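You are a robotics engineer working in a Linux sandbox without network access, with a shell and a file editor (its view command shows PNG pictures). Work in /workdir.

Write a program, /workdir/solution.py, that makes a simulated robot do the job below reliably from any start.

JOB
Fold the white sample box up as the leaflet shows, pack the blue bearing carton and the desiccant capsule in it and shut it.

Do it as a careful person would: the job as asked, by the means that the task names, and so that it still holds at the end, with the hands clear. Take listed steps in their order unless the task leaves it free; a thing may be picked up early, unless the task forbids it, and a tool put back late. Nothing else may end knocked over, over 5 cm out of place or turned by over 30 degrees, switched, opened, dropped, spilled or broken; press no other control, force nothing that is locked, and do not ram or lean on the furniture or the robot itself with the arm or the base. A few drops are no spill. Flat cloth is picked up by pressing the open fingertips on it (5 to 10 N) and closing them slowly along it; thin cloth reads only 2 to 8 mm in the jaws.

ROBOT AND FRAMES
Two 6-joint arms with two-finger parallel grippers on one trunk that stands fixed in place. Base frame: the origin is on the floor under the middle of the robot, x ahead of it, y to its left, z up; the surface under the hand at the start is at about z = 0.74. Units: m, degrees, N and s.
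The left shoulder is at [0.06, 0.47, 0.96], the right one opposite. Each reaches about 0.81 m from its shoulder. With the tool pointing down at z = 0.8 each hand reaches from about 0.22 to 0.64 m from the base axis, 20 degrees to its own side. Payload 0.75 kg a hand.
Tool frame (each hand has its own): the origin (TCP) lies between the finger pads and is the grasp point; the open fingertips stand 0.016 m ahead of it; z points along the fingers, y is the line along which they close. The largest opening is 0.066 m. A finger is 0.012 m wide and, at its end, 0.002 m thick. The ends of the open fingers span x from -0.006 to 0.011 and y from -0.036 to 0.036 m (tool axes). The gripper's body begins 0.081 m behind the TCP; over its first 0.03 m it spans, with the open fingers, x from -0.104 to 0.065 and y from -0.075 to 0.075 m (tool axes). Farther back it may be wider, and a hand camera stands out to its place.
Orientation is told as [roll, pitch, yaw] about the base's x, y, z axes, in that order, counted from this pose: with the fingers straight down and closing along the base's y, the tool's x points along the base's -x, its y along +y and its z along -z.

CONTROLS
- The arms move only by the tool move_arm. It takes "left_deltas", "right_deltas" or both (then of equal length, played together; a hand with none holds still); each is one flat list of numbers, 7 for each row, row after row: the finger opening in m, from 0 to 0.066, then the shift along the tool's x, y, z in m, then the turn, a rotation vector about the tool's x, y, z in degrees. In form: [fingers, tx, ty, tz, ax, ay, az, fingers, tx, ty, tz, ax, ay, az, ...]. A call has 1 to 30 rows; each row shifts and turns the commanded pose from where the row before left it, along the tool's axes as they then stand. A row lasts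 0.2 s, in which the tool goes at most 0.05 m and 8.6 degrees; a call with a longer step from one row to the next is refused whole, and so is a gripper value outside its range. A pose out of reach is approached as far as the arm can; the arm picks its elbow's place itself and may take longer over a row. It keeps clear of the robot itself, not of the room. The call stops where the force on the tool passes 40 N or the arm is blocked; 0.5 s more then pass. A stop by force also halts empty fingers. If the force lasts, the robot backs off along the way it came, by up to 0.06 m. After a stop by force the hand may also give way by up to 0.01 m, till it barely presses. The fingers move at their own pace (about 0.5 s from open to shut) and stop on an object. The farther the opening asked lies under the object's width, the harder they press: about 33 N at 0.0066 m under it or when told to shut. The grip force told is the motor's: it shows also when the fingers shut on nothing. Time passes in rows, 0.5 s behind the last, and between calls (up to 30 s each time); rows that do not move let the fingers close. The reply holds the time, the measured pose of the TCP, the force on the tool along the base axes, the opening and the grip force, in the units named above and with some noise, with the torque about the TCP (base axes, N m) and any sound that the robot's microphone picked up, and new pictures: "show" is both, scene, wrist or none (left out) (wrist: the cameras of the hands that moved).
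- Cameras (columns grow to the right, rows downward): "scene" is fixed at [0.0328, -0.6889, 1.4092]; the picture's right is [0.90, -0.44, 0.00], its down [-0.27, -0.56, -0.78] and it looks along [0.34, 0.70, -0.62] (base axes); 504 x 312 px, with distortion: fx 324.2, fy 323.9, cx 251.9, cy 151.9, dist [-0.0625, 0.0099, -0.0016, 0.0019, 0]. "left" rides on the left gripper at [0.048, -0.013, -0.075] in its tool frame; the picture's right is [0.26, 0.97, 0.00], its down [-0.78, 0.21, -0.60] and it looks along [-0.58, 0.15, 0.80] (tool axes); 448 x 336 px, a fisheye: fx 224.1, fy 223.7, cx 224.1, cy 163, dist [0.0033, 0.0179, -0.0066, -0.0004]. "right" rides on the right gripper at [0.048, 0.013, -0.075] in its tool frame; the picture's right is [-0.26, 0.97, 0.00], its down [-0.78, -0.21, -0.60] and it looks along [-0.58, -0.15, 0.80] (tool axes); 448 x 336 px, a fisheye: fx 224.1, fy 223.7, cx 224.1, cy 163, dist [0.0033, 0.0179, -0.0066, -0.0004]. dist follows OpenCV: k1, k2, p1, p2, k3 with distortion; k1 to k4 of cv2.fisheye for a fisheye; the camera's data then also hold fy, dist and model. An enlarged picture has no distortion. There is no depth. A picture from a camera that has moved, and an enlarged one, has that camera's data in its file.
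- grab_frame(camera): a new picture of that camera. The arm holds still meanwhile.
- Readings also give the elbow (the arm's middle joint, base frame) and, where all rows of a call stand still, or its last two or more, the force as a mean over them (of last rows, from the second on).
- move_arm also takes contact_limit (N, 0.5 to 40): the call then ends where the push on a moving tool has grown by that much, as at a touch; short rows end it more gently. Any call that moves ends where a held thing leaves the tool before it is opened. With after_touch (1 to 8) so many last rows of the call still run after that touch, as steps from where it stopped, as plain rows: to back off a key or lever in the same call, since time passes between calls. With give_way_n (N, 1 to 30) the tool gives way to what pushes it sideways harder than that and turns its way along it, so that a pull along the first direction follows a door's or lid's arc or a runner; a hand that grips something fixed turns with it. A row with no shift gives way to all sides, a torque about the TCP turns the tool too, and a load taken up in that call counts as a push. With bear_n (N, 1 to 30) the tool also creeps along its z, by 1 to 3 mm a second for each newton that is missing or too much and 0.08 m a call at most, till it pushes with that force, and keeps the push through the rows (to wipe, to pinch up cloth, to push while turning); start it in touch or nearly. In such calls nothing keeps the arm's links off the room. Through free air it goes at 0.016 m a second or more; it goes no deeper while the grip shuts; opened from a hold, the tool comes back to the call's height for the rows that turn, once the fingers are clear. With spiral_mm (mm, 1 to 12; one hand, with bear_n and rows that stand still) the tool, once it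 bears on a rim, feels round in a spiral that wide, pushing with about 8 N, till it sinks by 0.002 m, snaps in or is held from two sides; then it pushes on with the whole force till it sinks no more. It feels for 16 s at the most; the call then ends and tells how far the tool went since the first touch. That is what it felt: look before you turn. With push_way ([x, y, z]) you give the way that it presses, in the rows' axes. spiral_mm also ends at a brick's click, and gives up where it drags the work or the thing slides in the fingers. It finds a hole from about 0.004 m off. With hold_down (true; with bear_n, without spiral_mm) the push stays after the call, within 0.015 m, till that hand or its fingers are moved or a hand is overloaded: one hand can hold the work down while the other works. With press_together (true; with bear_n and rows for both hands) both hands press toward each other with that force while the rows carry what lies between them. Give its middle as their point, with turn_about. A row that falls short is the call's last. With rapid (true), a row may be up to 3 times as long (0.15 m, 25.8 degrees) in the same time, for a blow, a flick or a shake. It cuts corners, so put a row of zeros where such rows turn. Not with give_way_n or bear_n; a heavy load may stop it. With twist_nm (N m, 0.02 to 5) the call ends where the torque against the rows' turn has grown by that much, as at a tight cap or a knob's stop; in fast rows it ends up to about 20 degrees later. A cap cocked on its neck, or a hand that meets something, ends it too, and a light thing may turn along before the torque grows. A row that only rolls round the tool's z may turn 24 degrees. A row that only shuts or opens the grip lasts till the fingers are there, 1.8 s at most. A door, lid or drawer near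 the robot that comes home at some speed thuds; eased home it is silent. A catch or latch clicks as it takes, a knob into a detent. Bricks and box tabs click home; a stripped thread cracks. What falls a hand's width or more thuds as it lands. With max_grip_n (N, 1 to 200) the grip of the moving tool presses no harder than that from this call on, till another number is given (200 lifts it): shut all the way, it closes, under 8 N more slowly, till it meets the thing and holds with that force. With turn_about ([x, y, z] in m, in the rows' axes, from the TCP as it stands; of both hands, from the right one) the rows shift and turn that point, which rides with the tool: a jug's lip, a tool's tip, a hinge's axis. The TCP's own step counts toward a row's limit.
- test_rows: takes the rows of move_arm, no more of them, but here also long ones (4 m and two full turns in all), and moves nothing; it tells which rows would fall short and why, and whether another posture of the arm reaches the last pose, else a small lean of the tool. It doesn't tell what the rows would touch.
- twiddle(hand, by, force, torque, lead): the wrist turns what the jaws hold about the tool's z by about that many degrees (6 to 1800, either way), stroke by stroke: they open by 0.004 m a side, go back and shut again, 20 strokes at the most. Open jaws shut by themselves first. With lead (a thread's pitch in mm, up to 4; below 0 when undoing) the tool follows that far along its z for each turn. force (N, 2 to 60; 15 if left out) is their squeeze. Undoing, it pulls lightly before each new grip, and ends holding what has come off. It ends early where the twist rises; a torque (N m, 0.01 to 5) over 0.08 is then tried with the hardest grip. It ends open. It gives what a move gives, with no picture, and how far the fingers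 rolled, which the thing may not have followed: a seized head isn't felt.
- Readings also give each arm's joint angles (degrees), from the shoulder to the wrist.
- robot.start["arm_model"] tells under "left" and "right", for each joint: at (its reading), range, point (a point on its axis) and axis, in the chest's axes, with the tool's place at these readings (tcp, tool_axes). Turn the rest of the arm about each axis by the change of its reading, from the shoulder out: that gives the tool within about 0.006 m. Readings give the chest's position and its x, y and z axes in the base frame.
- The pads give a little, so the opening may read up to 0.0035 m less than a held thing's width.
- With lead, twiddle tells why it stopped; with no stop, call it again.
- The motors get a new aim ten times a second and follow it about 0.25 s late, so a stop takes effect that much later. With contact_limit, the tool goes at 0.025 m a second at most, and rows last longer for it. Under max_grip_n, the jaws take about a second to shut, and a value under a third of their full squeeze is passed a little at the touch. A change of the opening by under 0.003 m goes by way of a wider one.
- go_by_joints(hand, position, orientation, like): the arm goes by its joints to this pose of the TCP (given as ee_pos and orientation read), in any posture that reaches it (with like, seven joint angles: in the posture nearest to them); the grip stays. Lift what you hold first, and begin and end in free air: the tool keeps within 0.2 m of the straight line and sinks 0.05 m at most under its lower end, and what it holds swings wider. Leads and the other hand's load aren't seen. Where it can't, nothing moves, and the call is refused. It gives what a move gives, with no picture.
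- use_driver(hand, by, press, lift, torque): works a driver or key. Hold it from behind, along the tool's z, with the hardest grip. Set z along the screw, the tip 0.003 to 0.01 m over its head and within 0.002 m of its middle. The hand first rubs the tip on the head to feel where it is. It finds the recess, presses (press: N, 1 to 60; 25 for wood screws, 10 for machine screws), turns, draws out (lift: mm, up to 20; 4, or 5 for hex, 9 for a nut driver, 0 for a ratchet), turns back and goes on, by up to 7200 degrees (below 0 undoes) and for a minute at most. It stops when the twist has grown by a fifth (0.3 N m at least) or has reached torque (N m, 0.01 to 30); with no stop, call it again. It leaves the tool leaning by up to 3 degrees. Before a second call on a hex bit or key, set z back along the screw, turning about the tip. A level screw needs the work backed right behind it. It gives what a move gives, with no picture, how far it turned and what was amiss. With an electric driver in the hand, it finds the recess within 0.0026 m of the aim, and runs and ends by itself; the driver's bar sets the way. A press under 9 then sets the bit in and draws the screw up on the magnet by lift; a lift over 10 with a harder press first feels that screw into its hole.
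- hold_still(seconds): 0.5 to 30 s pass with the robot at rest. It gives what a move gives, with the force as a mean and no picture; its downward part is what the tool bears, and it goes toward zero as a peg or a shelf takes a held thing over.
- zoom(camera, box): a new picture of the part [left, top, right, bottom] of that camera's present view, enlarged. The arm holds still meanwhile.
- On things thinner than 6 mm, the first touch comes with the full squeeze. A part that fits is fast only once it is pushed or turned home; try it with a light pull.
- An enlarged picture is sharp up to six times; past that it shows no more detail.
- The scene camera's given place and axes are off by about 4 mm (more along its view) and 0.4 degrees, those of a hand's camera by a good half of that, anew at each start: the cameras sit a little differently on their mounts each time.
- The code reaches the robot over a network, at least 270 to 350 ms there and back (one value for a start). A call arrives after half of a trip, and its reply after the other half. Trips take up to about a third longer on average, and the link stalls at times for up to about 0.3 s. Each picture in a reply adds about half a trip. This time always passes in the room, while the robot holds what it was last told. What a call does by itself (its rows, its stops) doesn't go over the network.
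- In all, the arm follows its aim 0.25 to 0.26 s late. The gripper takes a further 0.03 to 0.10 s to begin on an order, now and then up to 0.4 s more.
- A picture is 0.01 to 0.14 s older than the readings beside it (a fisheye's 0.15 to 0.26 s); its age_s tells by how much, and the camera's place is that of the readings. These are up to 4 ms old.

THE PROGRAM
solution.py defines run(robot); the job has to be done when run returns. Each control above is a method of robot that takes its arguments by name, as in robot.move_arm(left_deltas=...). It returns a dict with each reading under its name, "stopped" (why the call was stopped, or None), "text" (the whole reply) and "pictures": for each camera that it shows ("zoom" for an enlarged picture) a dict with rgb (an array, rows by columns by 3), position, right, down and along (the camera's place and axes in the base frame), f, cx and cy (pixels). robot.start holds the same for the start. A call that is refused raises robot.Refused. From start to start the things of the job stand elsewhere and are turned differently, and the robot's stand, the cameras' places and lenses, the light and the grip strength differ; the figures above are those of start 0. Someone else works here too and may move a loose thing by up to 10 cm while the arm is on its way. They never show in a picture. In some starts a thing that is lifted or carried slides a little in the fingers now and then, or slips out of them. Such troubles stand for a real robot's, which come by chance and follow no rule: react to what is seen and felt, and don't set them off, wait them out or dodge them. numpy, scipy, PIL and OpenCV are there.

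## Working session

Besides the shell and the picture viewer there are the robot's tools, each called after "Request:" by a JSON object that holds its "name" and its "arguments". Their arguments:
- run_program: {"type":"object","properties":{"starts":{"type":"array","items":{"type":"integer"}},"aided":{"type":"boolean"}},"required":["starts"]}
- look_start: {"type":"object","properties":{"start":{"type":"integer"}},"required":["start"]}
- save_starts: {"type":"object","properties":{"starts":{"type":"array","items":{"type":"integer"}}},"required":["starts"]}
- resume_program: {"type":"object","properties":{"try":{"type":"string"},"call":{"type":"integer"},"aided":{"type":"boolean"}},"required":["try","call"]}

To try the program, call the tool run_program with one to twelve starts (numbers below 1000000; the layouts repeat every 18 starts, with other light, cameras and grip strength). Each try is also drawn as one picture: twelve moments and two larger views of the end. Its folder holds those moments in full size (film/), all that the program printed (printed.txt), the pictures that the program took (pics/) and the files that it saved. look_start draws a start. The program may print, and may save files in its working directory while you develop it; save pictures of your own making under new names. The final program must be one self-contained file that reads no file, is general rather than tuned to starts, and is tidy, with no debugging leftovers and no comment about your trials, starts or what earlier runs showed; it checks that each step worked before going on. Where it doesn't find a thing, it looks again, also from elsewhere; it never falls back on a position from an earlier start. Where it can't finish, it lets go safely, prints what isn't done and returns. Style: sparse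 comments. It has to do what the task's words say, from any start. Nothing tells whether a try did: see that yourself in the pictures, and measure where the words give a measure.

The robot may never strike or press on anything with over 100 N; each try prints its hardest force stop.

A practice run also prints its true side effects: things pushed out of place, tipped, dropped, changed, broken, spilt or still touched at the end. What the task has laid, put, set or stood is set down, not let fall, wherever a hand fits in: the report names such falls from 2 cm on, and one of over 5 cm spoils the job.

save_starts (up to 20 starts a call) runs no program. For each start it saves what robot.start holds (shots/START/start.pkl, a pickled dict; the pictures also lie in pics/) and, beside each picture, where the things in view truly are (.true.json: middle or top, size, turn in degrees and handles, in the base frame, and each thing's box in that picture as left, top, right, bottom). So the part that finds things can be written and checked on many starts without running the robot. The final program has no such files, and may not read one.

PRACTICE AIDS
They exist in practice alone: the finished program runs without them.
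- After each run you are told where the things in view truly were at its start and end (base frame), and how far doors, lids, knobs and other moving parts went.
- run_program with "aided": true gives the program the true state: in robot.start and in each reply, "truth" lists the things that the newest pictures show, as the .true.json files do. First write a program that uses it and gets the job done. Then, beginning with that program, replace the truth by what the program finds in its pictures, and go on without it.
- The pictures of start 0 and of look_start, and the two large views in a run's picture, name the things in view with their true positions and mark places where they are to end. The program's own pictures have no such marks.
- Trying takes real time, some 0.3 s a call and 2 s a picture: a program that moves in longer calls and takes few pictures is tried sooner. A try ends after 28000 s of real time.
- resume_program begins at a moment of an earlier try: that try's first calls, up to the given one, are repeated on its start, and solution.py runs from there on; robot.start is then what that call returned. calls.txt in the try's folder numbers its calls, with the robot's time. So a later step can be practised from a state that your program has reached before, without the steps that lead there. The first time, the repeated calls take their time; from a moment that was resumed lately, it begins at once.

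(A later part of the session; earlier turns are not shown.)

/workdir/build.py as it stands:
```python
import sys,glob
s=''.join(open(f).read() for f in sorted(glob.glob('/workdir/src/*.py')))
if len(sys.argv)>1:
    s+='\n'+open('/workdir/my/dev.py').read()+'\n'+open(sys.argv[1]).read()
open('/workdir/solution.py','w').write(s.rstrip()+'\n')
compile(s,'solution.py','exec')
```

```bash
cd /workdir; cat src/70_plan.py
```

```text
# ---------------------------------------------------------------- the job, step by step

WORK_Y = -0.073
PLACES = {"carton": -38, "capsule": 17}
GRIP_LEAN, GRIP_HEIGHT = 28, 8


class Unfinished(Exception):
    pass


class Job(Folder):
    def __init__(self, robot):
        super().__init__(robot)
        self.scene = View(robot.start["pictures"]["scene"])
        self.items = {}

    # ------------------------------------------------------------ seeing

    def scene_view(self):
        corners = np.array([self.box.at(x, y, z) for x in (-150, 150) for y in (-340, 200) for z in (0, 110)])
        pixels = self.scene.project(corners)
        return self.rig.view("scene", np.clip(np.r_[pixels.min(0), pixels.max(0)], 0, np.tile(self.scene.size - 1, 2)))

    def viewpoint(self, hand, k=0):
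        s = OWN_SIDE[hand]
        raised = hand == "right" and self.box.angles["back"] + self.box.angles["lid"] > 15
        x, y, z, lean = ((0, 0, 0, -20), (70, -30, 30, -24), (0, 40, 20, -15), (20, 0, 90, -15))[k]
        place = vec(265 + x, s * (115 + y + 85 * raised), 160 + z + 90 * raised) * MM + (0, WORK_Y, TABLE)
        return Pose(place, aim(0, lean, -2 - 20 * s), OPEN)

    def look(self, *hinges):
        """Finds the box anew, and the angles of these creases; in doubt from more places, at last with both hands."""
        views = []
        for k in range(4):
            if k == 2:
                views = []
                for hand in HANDS:
                    self.release(hand)
            free = [hand for hand, arm in self.rig.arms.items() if not arm.goal.force.any()]
            for hand in free:
                arm, pose = self.rig.arms[hand], self.viewpoint(hand, k)
                if arm.reaches(pose) and np.linalg.norm(pose.p - arm.goal.p) > 0.02:
                    self.go(hand, pose, height=(pose.p[2] - TABLE) / MM)
            views += [self.scene_view() if k < 3 else self.rig.view("scene")] + [self.rig.view(hand) for hand in free]
            box, sure = track(self.box, views, hinges, *((110, 28) if k < 2 else (280, 60)))
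            if sure or (box and k >= 2):
                self.box = box
                return
        raise Unfinished("find the box")

    def check_unmoved(self):
        box, _ = track(self.box, [self.scene_view()] + [self.rig.view(hand) for hand in HANDS], ())
        if box and np.hypot(box.x - self.box.x, box.y - self.box.y) > 0.02:
            self.box = box
            raise Trouble("the blank has been moved")

    def survey(self):
        """Learns from the flat blank where the cameras and the fingers truly are; anew if the blank is moved meanwhile."""
        calibration = self.rig.calibration
        before = calibration.x
        for _ in range(3):
            calibration.x, calibration.sightings, calibration.tips = before, [], []
            for hand in HANDS:
                self.stand_by(hand)
            self.find_blank()
            began = self.sight(self.scene_view(), 2)
            counts = [self.fly_over(hand) for hand in ("right", "left")]
            if min(counts) >= 3 and (not began or self.sight(self.scene_view(), 2)):
                self.surveyed()
                return
        raise Unfinished("measure the blank")

    def find_blank(self):
        self.box = find_blank(self.rig.view("scene"))
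        for hand, y in (("right", -0.15), ("left", 0.05), ("right", -0.3), ("left", 0.2)):
            if self.box is None:
                self.go(hand, Pose((0.28, y, TABLE + 0.24), aim(0, -15), OPEN), height=200)
                self.box = find_blank(self.rig.view(hand))
                self.stand_by(hand)
        if self.box is None:
            raise Unfinished("find the blank")

    def sight(self, view, doubt):
        info = locate_camera(view, self.box, doubt)
        good = info is not None and self.rig.calibration.add(view, self.box, info)
        self.note(f"sight {good} {None if info is None else np.round(self.rig.calibration.last, 1)}")
        return good

    def fly_over(self, hand):
        """Sights the blank from several poses of a hand; gives the number of good sightings."""
        s, good = OWN_SIDE[hand], 0
        middle = vec((self.box.x + 0.35) / 2, self.box.y / 2, TABLE)
        poses = [Pose(middle + vec(x, s * y, z) * MM, aim(-s * yaw, lean_x, -s * lean_y), OPEN)
                 for x, y, z, yaw, lean_x, lean_y in SURVEY]
        for pose in filter(self.rig.arms[hand].reaches, poses + [self.viewpoint(hand)]):
            self.move(hand, pose, free=True, rest=1)
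            good += self.sight(self.rig.view(hand), 2 if good else 8)
        self.stand_by(hand)
        return good

    # ------------------------------------------------------------ trying till it holds

    def let_go(self, hand):
        """Takes the push off a hand and draws it back along its fingers."""
        arm = self.rig.arms[hand]
        here = arm.pose
        here.gap = min(OPEN, here.gap + 0.015) if here.gap > 0.001 else 0
        if here.p[2] < TABLE + 0.25:
            back = here.shifted(-here.R[:, 2] * 0.045 + EZ * 0.005)
            self.move(hand, [here, back, back.shifted(EZ * 0.03)], step=12)

    def release(self, hand):
        here = self.rig.arms[hand].goal
        if here.force.any():
            here = here.but(force=np.zeros(3))
            self.move(hand, [here, here.shifted(EZ * 0.02)], step=8)

    def back_off(self):
        for _ in range(3):
            try:
                for hand in HANDS:
                    self.let_go(hand)
                return
            except Trouble:
                pass

    def achieve(self, what, done, act, check, tries=4, enough=None):
        """Acts and checks, again and again till the step is done."""
        for _ in range(tries):
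            if done():
                return
            try:
                act()
            except Trouble as trouble:
                print(f"trying to {what}: {trouble}")
                self.back_off()
            check()
            self.note("after " + what)
        if not (enough or done)():
            raise Unfinished(what)

    def bend(self, what, hinges, least, act, enough=None, tries=4, also=()):
        def reached(angle):
            return lambda: sum(self.box.angles[h] for h in hinges) >= angle

        self.achieve(what, reached(least), act, lambda: self.look(*hinges, *also), tries, reached(enough or least))

    def bring(self, x, within=6):
        """Gets the box to where the hands have room for the next step."""
        def near(times):
            return lambda: (abs(self.box.x - x) < within * times * MM and abs(self.box.y - WORK_Y) < 16 * times * MM
                            and abs(self.box.yaw / DEG) < 4.5 * times)

        def slide():
            for hand in HANDS:
                self.release(hand)
            if self.box.rolled:
                self.pull(x, WORK_Y, 0)
            else:
                self.drag(x, WORK_Y, 0, self.check_unmoved if not near(4)() else lambda: None)

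        self.achieve("slide the box into place", near(1), slide, self.look, 5, near(2))

    # ------------------------------------------------------------ the carton and the capsule

    def grip(self, x, y, z, yaw, gap):
        return Pose((x, y, TABLE + z * MM), rz(yaw * DEG) @ aim(90, 0, -GRIP_LEAN), gap * MM)

    def grip_yaw(self, name):
        """The turn of the jaws that suits the thing, the arm's reach and the other thing."""
        x, y, yaw = self.items[name]
        turns = np.arange(-90, 41, 10.0) if name == "capsule" else wrap(yaw / DEG, 90) + vec(-90, 0, 90)

        def cost(turn):
            pose = self.grip(x, y, GRIP_HEIGHT, turn, 66)
            q = self.rig.left.joints(pose)
            margin = np.minimum(q - JOINT_RANGE[:, 0], JOINT_RANGE[:, 1] - q).min() / DEG
            room = min([np.linalg.norm(pose.p[:2] + s * 0.04 * pose.R[:2, 1] - other[:2]) / MM
                        for n, other in self.items.items() if n != name for s in (1, -1)] + [55])
            corners = (np.vstack(hand_parts("left", OPEN)) - TIP) @ pose.R.T + pose.p
            headroom = np.maximum(corners[:, 0] - PLATE_EDGE, corners[:, 2] - PLATE_TOP).min() / MM
            return abs(turn + 5) + 20 * max(0, 8 - margin) + 5 * (55 - room) + 10 * max(0, 20 - headroom)

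        return min(turns, key=cost)

    def pick(self, name):
        """Homes in on the thing from above, looking again till it stays put; gives the turn of the jaws."""
        width = ITEM_WIDTH[name]
        for _ in range(5):
            aimed, turn = self.items[name], self.grip_yaw(name)
            self.go("left", self.grip(*aimed[:2], 62, turn, 66), height=100)
            seen = locate_item(name, self.rig.view("left"), aimed)
            if seen is None:
                raise Trouble(f"the {name} is not where it was")
            self.items[name] = seen
            if np.linalg.norm((seen - aimed)[:2]) < 0.006 and abs(self.grip_yaw(name) - turn) < 12:
                break
        else:
            raise Trouble(f"the {name} does not stay put")
        turn, gap = self.grip_yaw(name), min(66, width + 20)
        self.move("left", [self.grip(*seen[:2], z, turn, gap) for z in (40, GRIP_HEIGHT)], step=8, rest=1)
        self.move("left", self.grip(*seen[:2], GRIP_HEIGHT, turn, 0), rest=2)
        self.check_hold(name)
        return turn

    def check_hold(self, name):
        if abs(self.rig.left.gap / MM - ITEM_WIDTH[name] + 1) > 5:
            raise Trouble(f"the {name} is not square in the fingers")

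    def carry(self, name, route, floor, yaw):
        """Takes a thing along a route of (x, y, height in mm) and sets it down at the end of it, or else where it stood."""
        turn = self.pick(name)
        (x, y, _), start = route[-1], self.items[name][:2]
        route = [(min(start[0], route[0][0]), max(start[1], route[0][1]), 27)] + route + [(x, y, floor + 12)]
        path = [self.grip(*start, GRIP_HEIGHT + 27, turn, 0)] + [self.grip(*p, GRIP_HEIGHT + h, yaw, 0) for *p, h in route]
        try:
            self.move("left", path, step=15, turn=5, carrying=True)
        except Trouble:
            self.check_hold(name)
            here = self.rig.left.pose.p
            self.move("left", path[int(np.argmin([np.linalg.norm(pose.p - here) for pose in path]))::-1], step=15, turn=5)
            self.set_down(name, *start, 0, turn)
            raise
        self.check_hold(name)
        self.set_down(name, x, y, floor, yaw)

    def set_down(self, name, x, y, floor, yaw):
        z, gap = GRIP_HEIGHT + floor, ITEM_WIDTH[name] + 11
        self.move("left", self.grip(x, y, z - 1, yaw, 0), step=4, rest=2, carrying=True)
        self.move("left", [self.grip(x, y, z, yaw, gap)] * 3 + [self.grip(x, y, 70, yaw, gap)], step=10)
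        self.items[name] = vec(x, y, yaw * DEG)

    def find_items(self):
        """Looks the table over for both things, from more places if need be."""
        self.items, self.table_views = {}, []
        for x, y, lean in ((0.3, 0.17, -10), (0.3, 0.02, -20), (0.3, 0.3, 0), (0.22, 0.17, 0), (0.37, 0.1, -20), (0.3, -0.04, -10)):
            self.go("left", Pose((x, y, TABLE + 0.21), aim(0, -12, lean), OPEN), height=180)
            self.table_views = [self.rig.view("left")] + self.table_views + [self.rig.view("scene")]
            for name in PLACES:
                seen = spot_item(name, self.table_views)
                if seen is not None:
                    self.items[name] = seen
            if len(self.items) == len(PLACES):
                return
        raise Unfinished("find the " + " and the ".join(n for n in PLACES if n not in self.items))

    def in_the_way(self, p):
        return p[1] < 0.165 or (abs(p[0] - 0.345) < 0.072 and p[1] < 0.3)

    def park(self, name):
        others = [p[:2] for n, p in self.items.items() if n != name]
        spots = [vec(x, y) for y in np.arange(0.19, 0.36, 0.02) for x in np.arange(0.25, 0.54, 0.01)]
        spots = [p for p in spots if not any(self.in_the_way(p + d) for d in ((0.012, -0.012), (-0.012, -0.012)))
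                 and all(np.linalg.norm(p - other) > 0.085 for other in others)]
        spots.sort(key=lambda p: np.linalg.norm((p - (0.43, 0.19)) * (1, 2)))
        spot = next((p for p in spots if bare_table(p, self.table_views, self.items[name])), None)
        if spot is None:
            raise Unfinished(f"find room for the {name}")
        self.carry(name, [(*spot, 27)], 0, 0)

    def clear_table(self):
        self.stand_by("right")
        self.find_items()
        for name in sorted(PLACES, key=lambda n: -self.items[n][1]):
            self.achieve(f"move the {name} aside", lambda: not self.in_the_way(self.items[name]),
                         lambda: self.park(name), self.find_items)

    def packed(self, name):
        x, y, _ = self.box.local(vec(*self.items[name][:2], TABLE))
        reach = ITEM_WIDTH[name] / 2
        return abs(x) + reach < 62 and -78 < y - reach and y + reach < 52

    def pack(self):
        def put(name):
            route = [(*self.box.at(0, y, 0)[:2], h) for y, h in ((150, 27), (128, 62), (min(PLACES[name] + 40, 20), 62), (PLACES[name], 45))]
            self.carry(name, route, 2.8, self.box.yaw / DEG)

        def check():
            self.look()
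            self.find_items()

        self.find_items()
        for name in PLACES:
            self.achieve(f"pack the {name}", lambda: self.packed(name), lambda: put(name), check)

    # ------------------------------------------------------------ the leaflet's steps

    def sides_up(self):
        for side in ("near", "far"):
            self.bend(f"crease the {side} side", [side], 6.5, lambda: (self.bring(0.343, 8), self.crease_side(side)), tries=6)
        for side, x in (("far", 0.338), ("near", 0.372)):
            self.bend(f"raise the {side} side", [side], 82, lambda: (self.bring(x), self.raise_side(side)), 76,
                      also=[side + " front ear", side + " back ear"])

    def hold_floor(self, hand):
        spot, R = ((0, -45, 3), aim(0, 0, 30)) if hand == "right" else ((0, 20, 3), aim(90, 0, -20))
        if not self.rig.arms[hand].goal.force.any():
            self.hold(hand, self.at(spot, R, force=(0, 0, -HOLD)))

    def ears_in(self, end):
        hand, holder = HANDS if end == "front" else HANDS[::-1]
        self.release(hand)
        for side in SIDES:
            self.bend(f"fold the {side} {end} ear", [f"{side} {end} ear"], 78,
                      lambda: (self.hold_floor(holder), self.fold_ear(hand, side, end)), 70, also=[side] * (end == "front"))

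    def front_up(self):
        for side in ("near", "far"):
            self.bend(f"straighten the {side} side", [side], 83,
                      lambda: (self.hold_floor("right"), self.straighten_side("left", side, 35)), 76, 2)
        self.bend("lift the front edge", ["front", "top", "inner"], 14,
                  lambda: (self.hold_floor("right"), self.prise("front")), tries=6)
        self.bend("raise the front wall", ["front"], 33,
                  lambda: (self.hold_floor("right"), self.raise_front()), also=["top", "inner"])

    def front_rolled(self):
        def roll():
            self.hold_floor("right")
            if not self.box.rolled:
                self.roll_front()
            else:
                self.go("left", self.at((0, 68, 66), aim(0), 34), height=70)
            self.pinch_front()
            self.seat_tabs()

        self.rig.clicks = 0
        self.achieve("roll the front wall till its tabs click", lambda: self.box.rolled and self.rig.clicks >= 2, roll,
                     lambda: self.look("front", "top", "inner"))
        self.box.angles.update(LOCKED)

    def back_up(self):
        self.release("right")
        self.bend("lift the lid's edge", ["back", "lid"], 7, lambda: (self.hold_floor("left"), self.prise("back")), tries=6)
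        self.bend("raise the back wall", ["back", "lid"], 30, lambda: (self.hold_floor("left"), self.raise_back()))

    def lid_folded(self):
        lid = ["back", "lid"]
        for side in SIDES:
            wing = [side + " wing"]
            self.bend(f"fold the {side} wing", wing, 50,
                      lambda: (self.bring(0.353), self.hold_floor("left"), self.fold_wing(side)), also=lid)
            self.bend(f"fold the {side} wing in", wing, 87,
                      lambda: (self.bring(0.353), self.hold_floor("left"), self.flatten_wing(side)), 84, also=lid)
        self.bend("fold the flap", ["flap"], 42, lambda: (self.hold_floor("left"), self.fold_flap()), also=lid)

    def shut(self):
        def flush():
            return self.box.angles["back"] > 82 and self.box.angles["back"] + self.box.angles["lid"] > 175

        def close():
            self.lower_lid()
            self.tuck_flap()
            self.press_lid()

        self.achieve("shut the lid", flush, close, lambda: self.look("back", "lid", "flap"))

    def steps(self):
        return [
            ("survey", self.survey),
            ("clear", self.clear_table),
            ("place", lambda: (self.look(), self.bring(0.345, 15), self.survey())),
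            ("sides", self.sides_up),
            ("front ears", lambda: (self.bring(0.345), self.ears_in("front"))),
            ("front", self.front_up),
            ("rolled", self.front_rolled),
            ("back ears", lambda: (self.bring(0.353), self.ears_in("back"))),
            ("back", self.back_up),
            ("lid", self.lid_folded),
            ("packed", lambda: (self.release("left"), self.pack())),
            ("shut", self.shut),
        ]


SURVEY = [(-20, 50, 160, 0, 0, 20), (-50, 100, 130, 50, -10, 10), (-20, 30, 130, -30, 15, 25),
          (10, 20, 110, 60, -25, 25), (-20, 100, 140, 20, 22, -5)]
```

```bash
cd /workdir; cat my/dev.py; cat my/after.sh my/tail.sh my/l3.sh
```

```text
# dev helpers (appended by build.py in practice only)
import pickle, os, glob, time, sys
np.set_printoptions(suppress=True, precision=3, linewidth=200)
TRUTH={'front':'front wall','top':'wall top','inner':'inner wall','back':'back wall','lid':'lid','flap':'lid flap','far':'left side','near':'right side','far front ear':'left front ear','near front ear':'right front ear','far back ear':'left back ear','near back ear':'right back ear','far wing':'left lid wing','near wing':'right lid wing'}
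SHORT={'front':'F','top':'T','inner':'I','back':'B','lid':'L','flap':'Fl','far':'far','near':'near','far front ear':'fFE','near front ear':'nFE','far back ear':'fBE','near back ear':'nBE','far wing':'fW','near wing':'nW'}
class Spy:
    def __init__(s, robot, n0=0):
        s.r=robot; s.start=robot.start; s.Refused=robot.Refused; s.n=n0; s.truth={}; s.fresh={}; s.seen={}; s.clock=0; s.pics=[]; s.note(robot.start)
    def note(s, r):
        s.clock=r.get('clock',s.clock)
        if r.get('truth'):
            s.fresh={t['name']:t for t in r['truth']}; s.truth.update(s.fresh); s.seen.update(s.fresh)
    def __getattr__(s, name):
        f=getattr(s.r,name)
        def g(**k):
            if name=='move_arm': s.seen={}
            r=f(**k); s.n+=1; s.note(r); s.last=r
            if not MOCK and name=='move_arm' and JOB and JOB.box:
                try:
                    rig=JOB.rig; out=''
                    for h in HANDS:
                        a=copy.copy(rig.arms[h]); a.read(r); b=JOB.box
                        out+=f" |{h[0]}{'*' if h+'_deltas' in k else ' '}{b.local(a.pose.p).round()} e{(b.R.T@(a.pose.p-a.goal.p)/MM).round()} g{a.gap/MM:.0f} F{(b.R.T@a.force).round()}".replace('. ',' ').replace('.]',']').replace('  ',' ')
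                    pickle.dump((s.n,([f.name for f in __import__('traceback').extract_stack()],r.get('stopped')),{h:(a.commanded,a.sag.copy(),a.lag.copy(),h+'_deltas' in k) for h,a in rig.arms.items()},{n:v for n,v in r.items() if n not in('pictures','truth','text')}),open('wrench.pkl','ab'))
                    fr=[f.name for f in __import__('traceback').extract_stack()[:-1] if f.filename.endswith('solution.py') and f.name not in('move','play','_mv','run','experiment','<lambda>','achieve','bend','whole','g')]
                    open('log.txt','a').write(f"{'>'.join(fr[-2:])} {say_truth(s) if s.truth else s.n}{out} {r.get('stopped') or ''}\n")
                    open('text.txt','a').write(f"--- {s.n}\n{r.get('text','')[:1500]}\n")
                except Exception as e: open('log.txt','a').write(f'{s.n} {e!r}\n')
            for key in r:
                if 'sound' in key or 'heard' in key or 'short' in key or 'click' in key: print('   ##',key,r[key] if not isinstance(r[key],dict) else '')
            return r
        return g
def true_box(spy):
    T=spy.truth; b=T['white sample box']; yaw=wrap((b['yaw']-180)*DEG)
    est=[]
    for n,full in TRUTH.items():
        t=spy.fresh.get('white sample box '+full)
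        if t and n in('front','back','top','inner','lid','flap','far','near'):
            a=PANELS[n][2]; est.append(wrap(np.arctan2(t['axis'][1],t['axis'][0])-np.arctan2(a[1],a[0])-yaw))
    if est: yaw+=np.clip(np.mean(est),-.5*DEG,.5*DEG)
    return Box(b['centre'][0],b['centre'][1],yaw,{n:T['white sample box '+f]['now'] for n,f in TRUTH.items() if 'white sample box '+f in T})
def say_truth(spy):
    b=true_box(spy); t=spy.truth['white sample box']
    return f"[{spy.n}|{spy.clock:.0f}s] box {b.x:.3f} {b.y:.3f} z{t['centre'][2]:.3f} {b.yaw/DEG:.1f} tilt{t['tilt']} "+' '.join(f"{SHORT[n]}={a:.0f}"+('' if 'white sample box '+TRUTH[n] in spy.fresh else '?') for n,a in b.angles.items() if abs(a)>=1)
def save(job,name):
    spy=job.rig.robot; job.rig.robot=None
    pickle.dump((spy.n,spy.truth,dump(job)),open(f'ck_{name}.pkl','wb')); job.rig.robot=spy
    open('log.txt','a').write(f'CHECKPOINT {name} call {spy.n}\n')
def dump(o,memo=None):
    memo={} if memo is None else memo
    if isinstance(o,(list,tuple)): return type(o)(dump(v,memo) for v in o)
    if isinstance(o,dict): return {k:dump(v,memo) for k,v in o.items()}
    if type(o).__name__ in globals() and hasattr(o,'__dict__') and not callable(o):
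        if id(o) not in memo:
            memo[id(o)]=d={'__class__':type(o).__name__}; d.update({k:dump(v,memo) for k,v in vars(o).items() if not(type(o).__name__=='View' and isinstance(v,np.ndarray) and v.size>5000)})
        return memo[id(o)]
    return o
def undump(o,memo):
    if isinstance(o,(list,tuple)): return type(o)(undump(v,memo) for v in o)
    if isinstance(o,dict):
        if '__class__' not in o: return {k:undump(v,memo) for k,v in o.items()}
        if id(o) not in memo:
            c=globals()[o['__class__']]; memo[id(o)]=x=c.__new__(c); x.__dict__.update({k:undump(v,memo) for k,v in o.items() if k!='__class__'})
        return memo[id(o)]
    return o
def load(robot,run,name):
    here=os.getcwd().split('_')[-1] if 'start' in os.getcwd() else 'start'+os.environ.get('START','*')
    n,truth,d=pickle.load(open(glob.glob(f'/workdir/runs/{run}_{here}/ck_{name}.pkl')[0],'rb'))
    job=undump(d,{}); job.rig.robot=Spy(robot,n); job.rig.robot.truth=truth|job.rig.robot.truth
    return job
def snap(job,label,cams=(),zoom=True):
    spy=job.rig.robot; k=len(spy.pics)
    if zoom:
        v=job.scene; c=job.box.at(0,0,30); u=v.project(c); r=0.21*v.focal[0]/np.linalg.norm(c-v.p)
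        b=np.clip([u[0]-r,u[1]-r*.62,u[0]+r,u[1]+r*.62],0,[503,311,503,311])
        p=spy.zoom(camera='scene',box=[int(x) for x in b])['pictures']['zoom']; spy.pics.append((label,p['rgb']))
    for c in cams: spy.pics.append((label,spy.grab_frame(camera=c)['pictures'][c]['rgb']))
def tips(job):
    out=''
    for h,a in job.rig.arms.items():
        out+=f" {h[0]}:{job.box.local(a.pose.p).round(1)} e{(job.box.R.T@(a.pose.p-a.goal.p)/MM).round(1)} g{a.gap/MM:.1f} F{(job.box.R.T@a.force).round()}"
    return out
def sheet(spy,cols=4):
    if not spy.pics: return
    ims=spy.pics[-16:]; rows=(len(ims)+cols-1)//cols; M=np.zeros((rows*313,cols*450,3),np.uint8)
    for k,(l,im) in enumerate(ims):
        s=min(450/im.shape[1],313/im.shape[0]); im=cv2.resize(im[...,::-1],None,fx=s,fy=s,interpolation=cv2.INTER_AREA)[:313,:450]; r,c=divmod(k,cols)
        M[r*313:r*313+im.shape[0],c*450:c*450+im.shape[1]]=im; cv2.putText(M,l,(c*450+3,r*313+15),0,0.55,(0,0,255),2)
    cv2.imwrite('sheet.png',M); cv2.imwrite('/workdir/my/sheet.png',M)
def run(robot):
    import traceback
    global SPY
    SPY=None
    try: experiment(robot)
    except Exception: print(' < '.join(f'{f.name}:{f.lineno}' for f in traceback.extract_tb(sys.exc_info()[2])[::-1]),repr(sys.exc_info()[1])[:400])
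    if SPY: sheet(SPY)
MOCK=False; JOB=None
def resume(robot,run,name):
    global SPY,JOB
    JOB=job=load(robot,run,name); SPY=job.rig.robot
    if not hasattr(job.rig.left,'readings'):
        for a in job.rig.arms.values(): a.read(robot.start); a.sag=SAG.copy()
        job.rig.anchor()
    return job,job.rig,job.box
def finger(p,R,gap,s,force=(0,0,0)):
    return Pose(p-R[:,1]*s*gap/2,R,gap,force)
def fing(job,h):
    a=job.rig.arms[h]; P=a.pose; b=job.box; z=b.R.T@P.R[:,2]
    return f"{h[0]}+{b.local(P.p+P.R[:,1]*a.gap/2).round(1)} -{b.local(P.p-P.R[:,1]*a.gap/2).round(1)} lean{(np.arcsin(z[:2])/DEG).round(1)} g{a.gap/MM:.1f} F{(b.R.T@a.force).round()}"
def close_up(job,label,h,s=0,r=45):
    spy=job.rig.robot; gap=job.rig.arms[h].gap; sy=1 if h=='right' else -1
    d=TIP+EY*s*gap/2-vec(.048,.013*sy,-.075); c=np.array([[-.26*sy,.97,0],[-.78,-.21*sy,-.6],[-.58,-.15*sy,.8]])@d
    u=c[:2]/np.hypot(*c[:2])*np.arctan2(np.hypot(*c[:2]),c[2])*224+(224,163)
    p=spy.zoom(camera=h,box=[int(x) for x in (u[0]-r,u[1]-r*.7,u[0]+r,u[1]+r*.7)])['pictures']['zoom']; spy.pics.append((label,p['rgb']))
    print(label,say_truth(spy) if spy.truth else '','\n   ',fing(job,h))
def ang(job,*names):
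    spy=job.rig.robot
    return ' '.join(f"{SHORT[n]}={spy.truth['white sample box '+TRUTH[n]]['now']}"+('' if 'white sample box '+TRUTH[n] in spy.fresh else '?') for n in names)


USE_TRUTH={'box':False,'items':False}
FULL={'carton':'blue bearing carton','capsule':'desiccant capsule'}
def truth_box(job):
    t=true_box(job.rig.robot); R,d=getattr(job,'offset',(0,vec(0,0)))
    return Box(*((rz(R)@vec(t.x,t.y,0))[:2]+d),t.yaw+R,t.angles)
def truth_item(job,name):
    t=job.rig.robot.truth.get(FULL[name])
    if t is None: return None
    R,d=getattr(job,'offset',(0,vec(0,0)))
    return vec(*((rz(R)@vec(*t['centre']))[:2]+d),t['yaw']*DEG+R)
def pack_view(v): return {k:x for k,x in vars(v).items() if k in 'rgb size focal centre model dist told_p told_R p R hand q arms'.split()}
def record(kind,views,**k):
    if MOCK: return
    n=len(glob.glob('look_*.pkl'))
    pickle.dump(dict(kind=kind,call=SPY.n,views=[pack_view(v) for v in views],truth=vars(truth_box(JOB) if SPY.truth else JOB.box or Box()),fresh=list(SPY.seen),
        items={m:truth_item(JOB,m) for m in FULL},held={h:bool(a.goal.force.any()) for h,a in JOB.rig.arms.items()},**k),open(f'look_{n:03d}.pkl','wb'))
def log(t): open('log.txt','a').write(t+'\n')
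OWN={n:globals().get(n) for n in ('track','find_blank','locate_item','spot_item','bare_table')}
def track(box,views,hinges,*a,**k):
    record('track',views,prior=vars(box),hinges=hinges)
    if MOCK:
        LASTBOX[:]=[box]; return box,not os.environ.get('UNSURE')
    if USE_TRUTH['box']: return truth_box(JOB),True
    t0=time.time(); r=OWN['track'](box,views,hinges,*a,**k); b=r[0]; ev,cnt=DEBUG['support']
    tail=f" q{ev/max(cnt,1):.2f}"+('' if r[1] else ' UNSURE '+' '.join(f"{SHORT[h]}:{DEBUG['leads'].get(h,0):.0f}/{DEBUG['errors'][h]:.0f}" for h in hinges[:1]))
    if b is None: log('^track None'+tail)
    elif SPY.truth:
        t=truth_box(JOB)
        log(f'^err {(b.x-t.x)/MM:.0f} {(b.y-t.y)/MM:.0f} {(b.yaw-t.yaw)/DEG:.0f} '+' '.join(f'{SHORT[n]}:{b.angles[n]-t.angles[n]:.0f}'+('' if 'white sample box '+TRUTH[n] in SPY.seen else '?') for n in HINGES if abs(b.angles[n]-t.angles[n])>(25 if n in('top','inner') else 3.5))+tail)
    else: log(f'^seen {b.x:.3f} {b.y:.3f} {b.yaw/DEG:.1f} '+' '.join(f'{SHORT[n]}={b.angles[n]:.0f}' for n in HINGES if abs(b.angles[n])>3)+tail)
    return r
def find_blank(view):
    record('blank',[view])
    if MOCK and LASTBOX: return LASTBOX[0]
    return true_box(SPY) if USE_TRUTH['box'] or MOCK else OWN['find_blank'](view)
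LASTBOX=[]
def locate_item(name,view,near,*a):
    record('locate',[view],name=name,near=near)
    if MOCK: return near
    r=truth_item(JOB,name) if USE_TRUTH['items'] else OWN['locate_item'](name,view,near,*a)
    log(f'^locate {name} {r} true {truth_item(JOB,name)}'); return r
def spot_item(name,views,*a):
    if name=='carton': record('spot',views)
    if MOCK: return MOCK_ITEMS.get(name,truth_item(JOB,name))
    r=truth_item(JOB,name) if USE_TRUTH['items'] else OWN['spot_item'](name,views,*a)
    log(f'^spot {name} {r} true {truth_item(JOB,name)}'); return r
def bare_table(*a): return True if USE_TRUTH['items'] or MOCK else OWN['bare_table'](*a)
MOCK_ITEMS={}
def surveyed(job):
    if not SPY.truth or MOCK: return
    t=true_box(SPY); b=job.box; R=b.yaw-t.yaw; job.offset=(R,vec(b.x,b.y)-(rz(R)@vec(t.x,t.y,0))[:2])
    log(f'^offset {(b.x-t.x)/MM:.1f} {(b.y-t.y)/MM:.1f} {R/DEG:.1f} tips {len(job.rig.calibration.tips)}')
Job.surveyed=surveyed
def note(job,label,cams=None):
    if cams is not None: snap(job,label,[c for c in cams if c!='scene'],'scene' in cams)
    log(f'^{label}')
Folder.note=note
def whole(robot,run=None,after=None,until=None):
    global SPY,JOB
    if run: job=resume(robot,run,after)[0]
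    else: SPY=Spy(robot); JOB=job=Job(SPY)
    steps=job.steps(); names=[n for n,_ in steps]
    for n,f in steps[names.index(after)+1 if run else 0:names.index(until)+1 if until else None]:
        f(); save(job,n)
    print('DONE')
#!/bin/bash
# one line per finished step of the newest N runs
for d in $(ls -dt runs/* | head -${1:-1} | tac); do echo == $d; grep -v '^\^\(sight\|spot\|locate\|hooked\|over\|72\)' $d/log.txt | python3 -c "
import sys,re
last='';extra=''
for l in sys.stdin:
    l=l.strip()
    if l.startswith('^after') or l.startswith('CHECK') or l.startswith('^offset'):
        t=re.sub(r' \|l.*','',last); t=re.sub(r' z0\.74[0-3]| tilt0|^[a-z_>]* |box |\|\d+s','',t)
        t=re.sub(r' F=(88|89|90)\?? T=(88|89|90|91)\?? I=(88|89|90|91)\??| [fn][FB]E=(88|89|90)\??| (far|near)=(88|89|90)\??| \w+=-?[12]\??(?= |$)','',t)
        print(l.replace('^after ','') if not l.startswith('^after') else t+' < '+l[7:],extra); extra=''
    elif l.startswith('^err') or l.startswith('^track') or l.startswith('^seen'): extra+=' '+l[1:]
    elif not l.startswith('^'):
        last=l
        if 'stopped' in l: extra+=' STOP:'+l.split()[0]+l.split()[1][:4]+(' force' if 'force' in l else ' lost' if 'left the' in l else ' ?')
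"; done
#!/bin/bash
# calls whose caller matches a pattern, newest run: tail.sh PATTERN [N] [dir]
d=${3:-$(ls -dt runs/* | head -1)}
tr '\n' '~' < $d/log.txt | sed 's/~\^/ ^/g' | tr '~' '\n' | grep -E "^[a-z_>]*($1) " | head -${2:-20} | sed -E 's/ z0\.74[0-3]| tilt0|box |\|[0-9]+s//g; s/ [a-zA-Z]+=-?[01]\?? / /g; s/ [a-zA-Z]+=-?[01]\?? / /g; s/ F=(88|89|90)\?? T=(88|89|90|91)\?? I=(88|89|90|91)\??//; s/ [fn][FB]E=(88|89|90|-[0-9]+)\??//g; s/ (far|near)=(88|89|90)\??//g; s/\[ +/[/g; s/  +/ /g; s/^[a-z_]*>//; s/stopped in (row [0-9]+)[^:]*: (the [a-z]+).*/STOP \1 \2/; s/ \|[lr] \[[^|]*F\[[^]]*\]//' | cut -c1-200
#!/bin/bash
d=${2:-$(ls -dt runs/* | head -1)}
tr '\n' '~' < $d/log.txt | sed 's/~\^/ ^/g' | tr '~' '\n' | sed -E 's/ z0\.74[0-3]| tilt0|box |\|[0-9]+s//g; s/ [fn]BE=-[0-9]+\??//g; s/ [fn]W=-?[01]\??//g; s/\[ +/[/g; s/  +/ /g; s/ \|r \[[^|]*F\[[^]]*\]//; s/stopped in (row [0-9]+)[^:]*: (the [a-z]+).*/STOP \1 \2/' | cut -c1-230 | tail -${1:-20}
```

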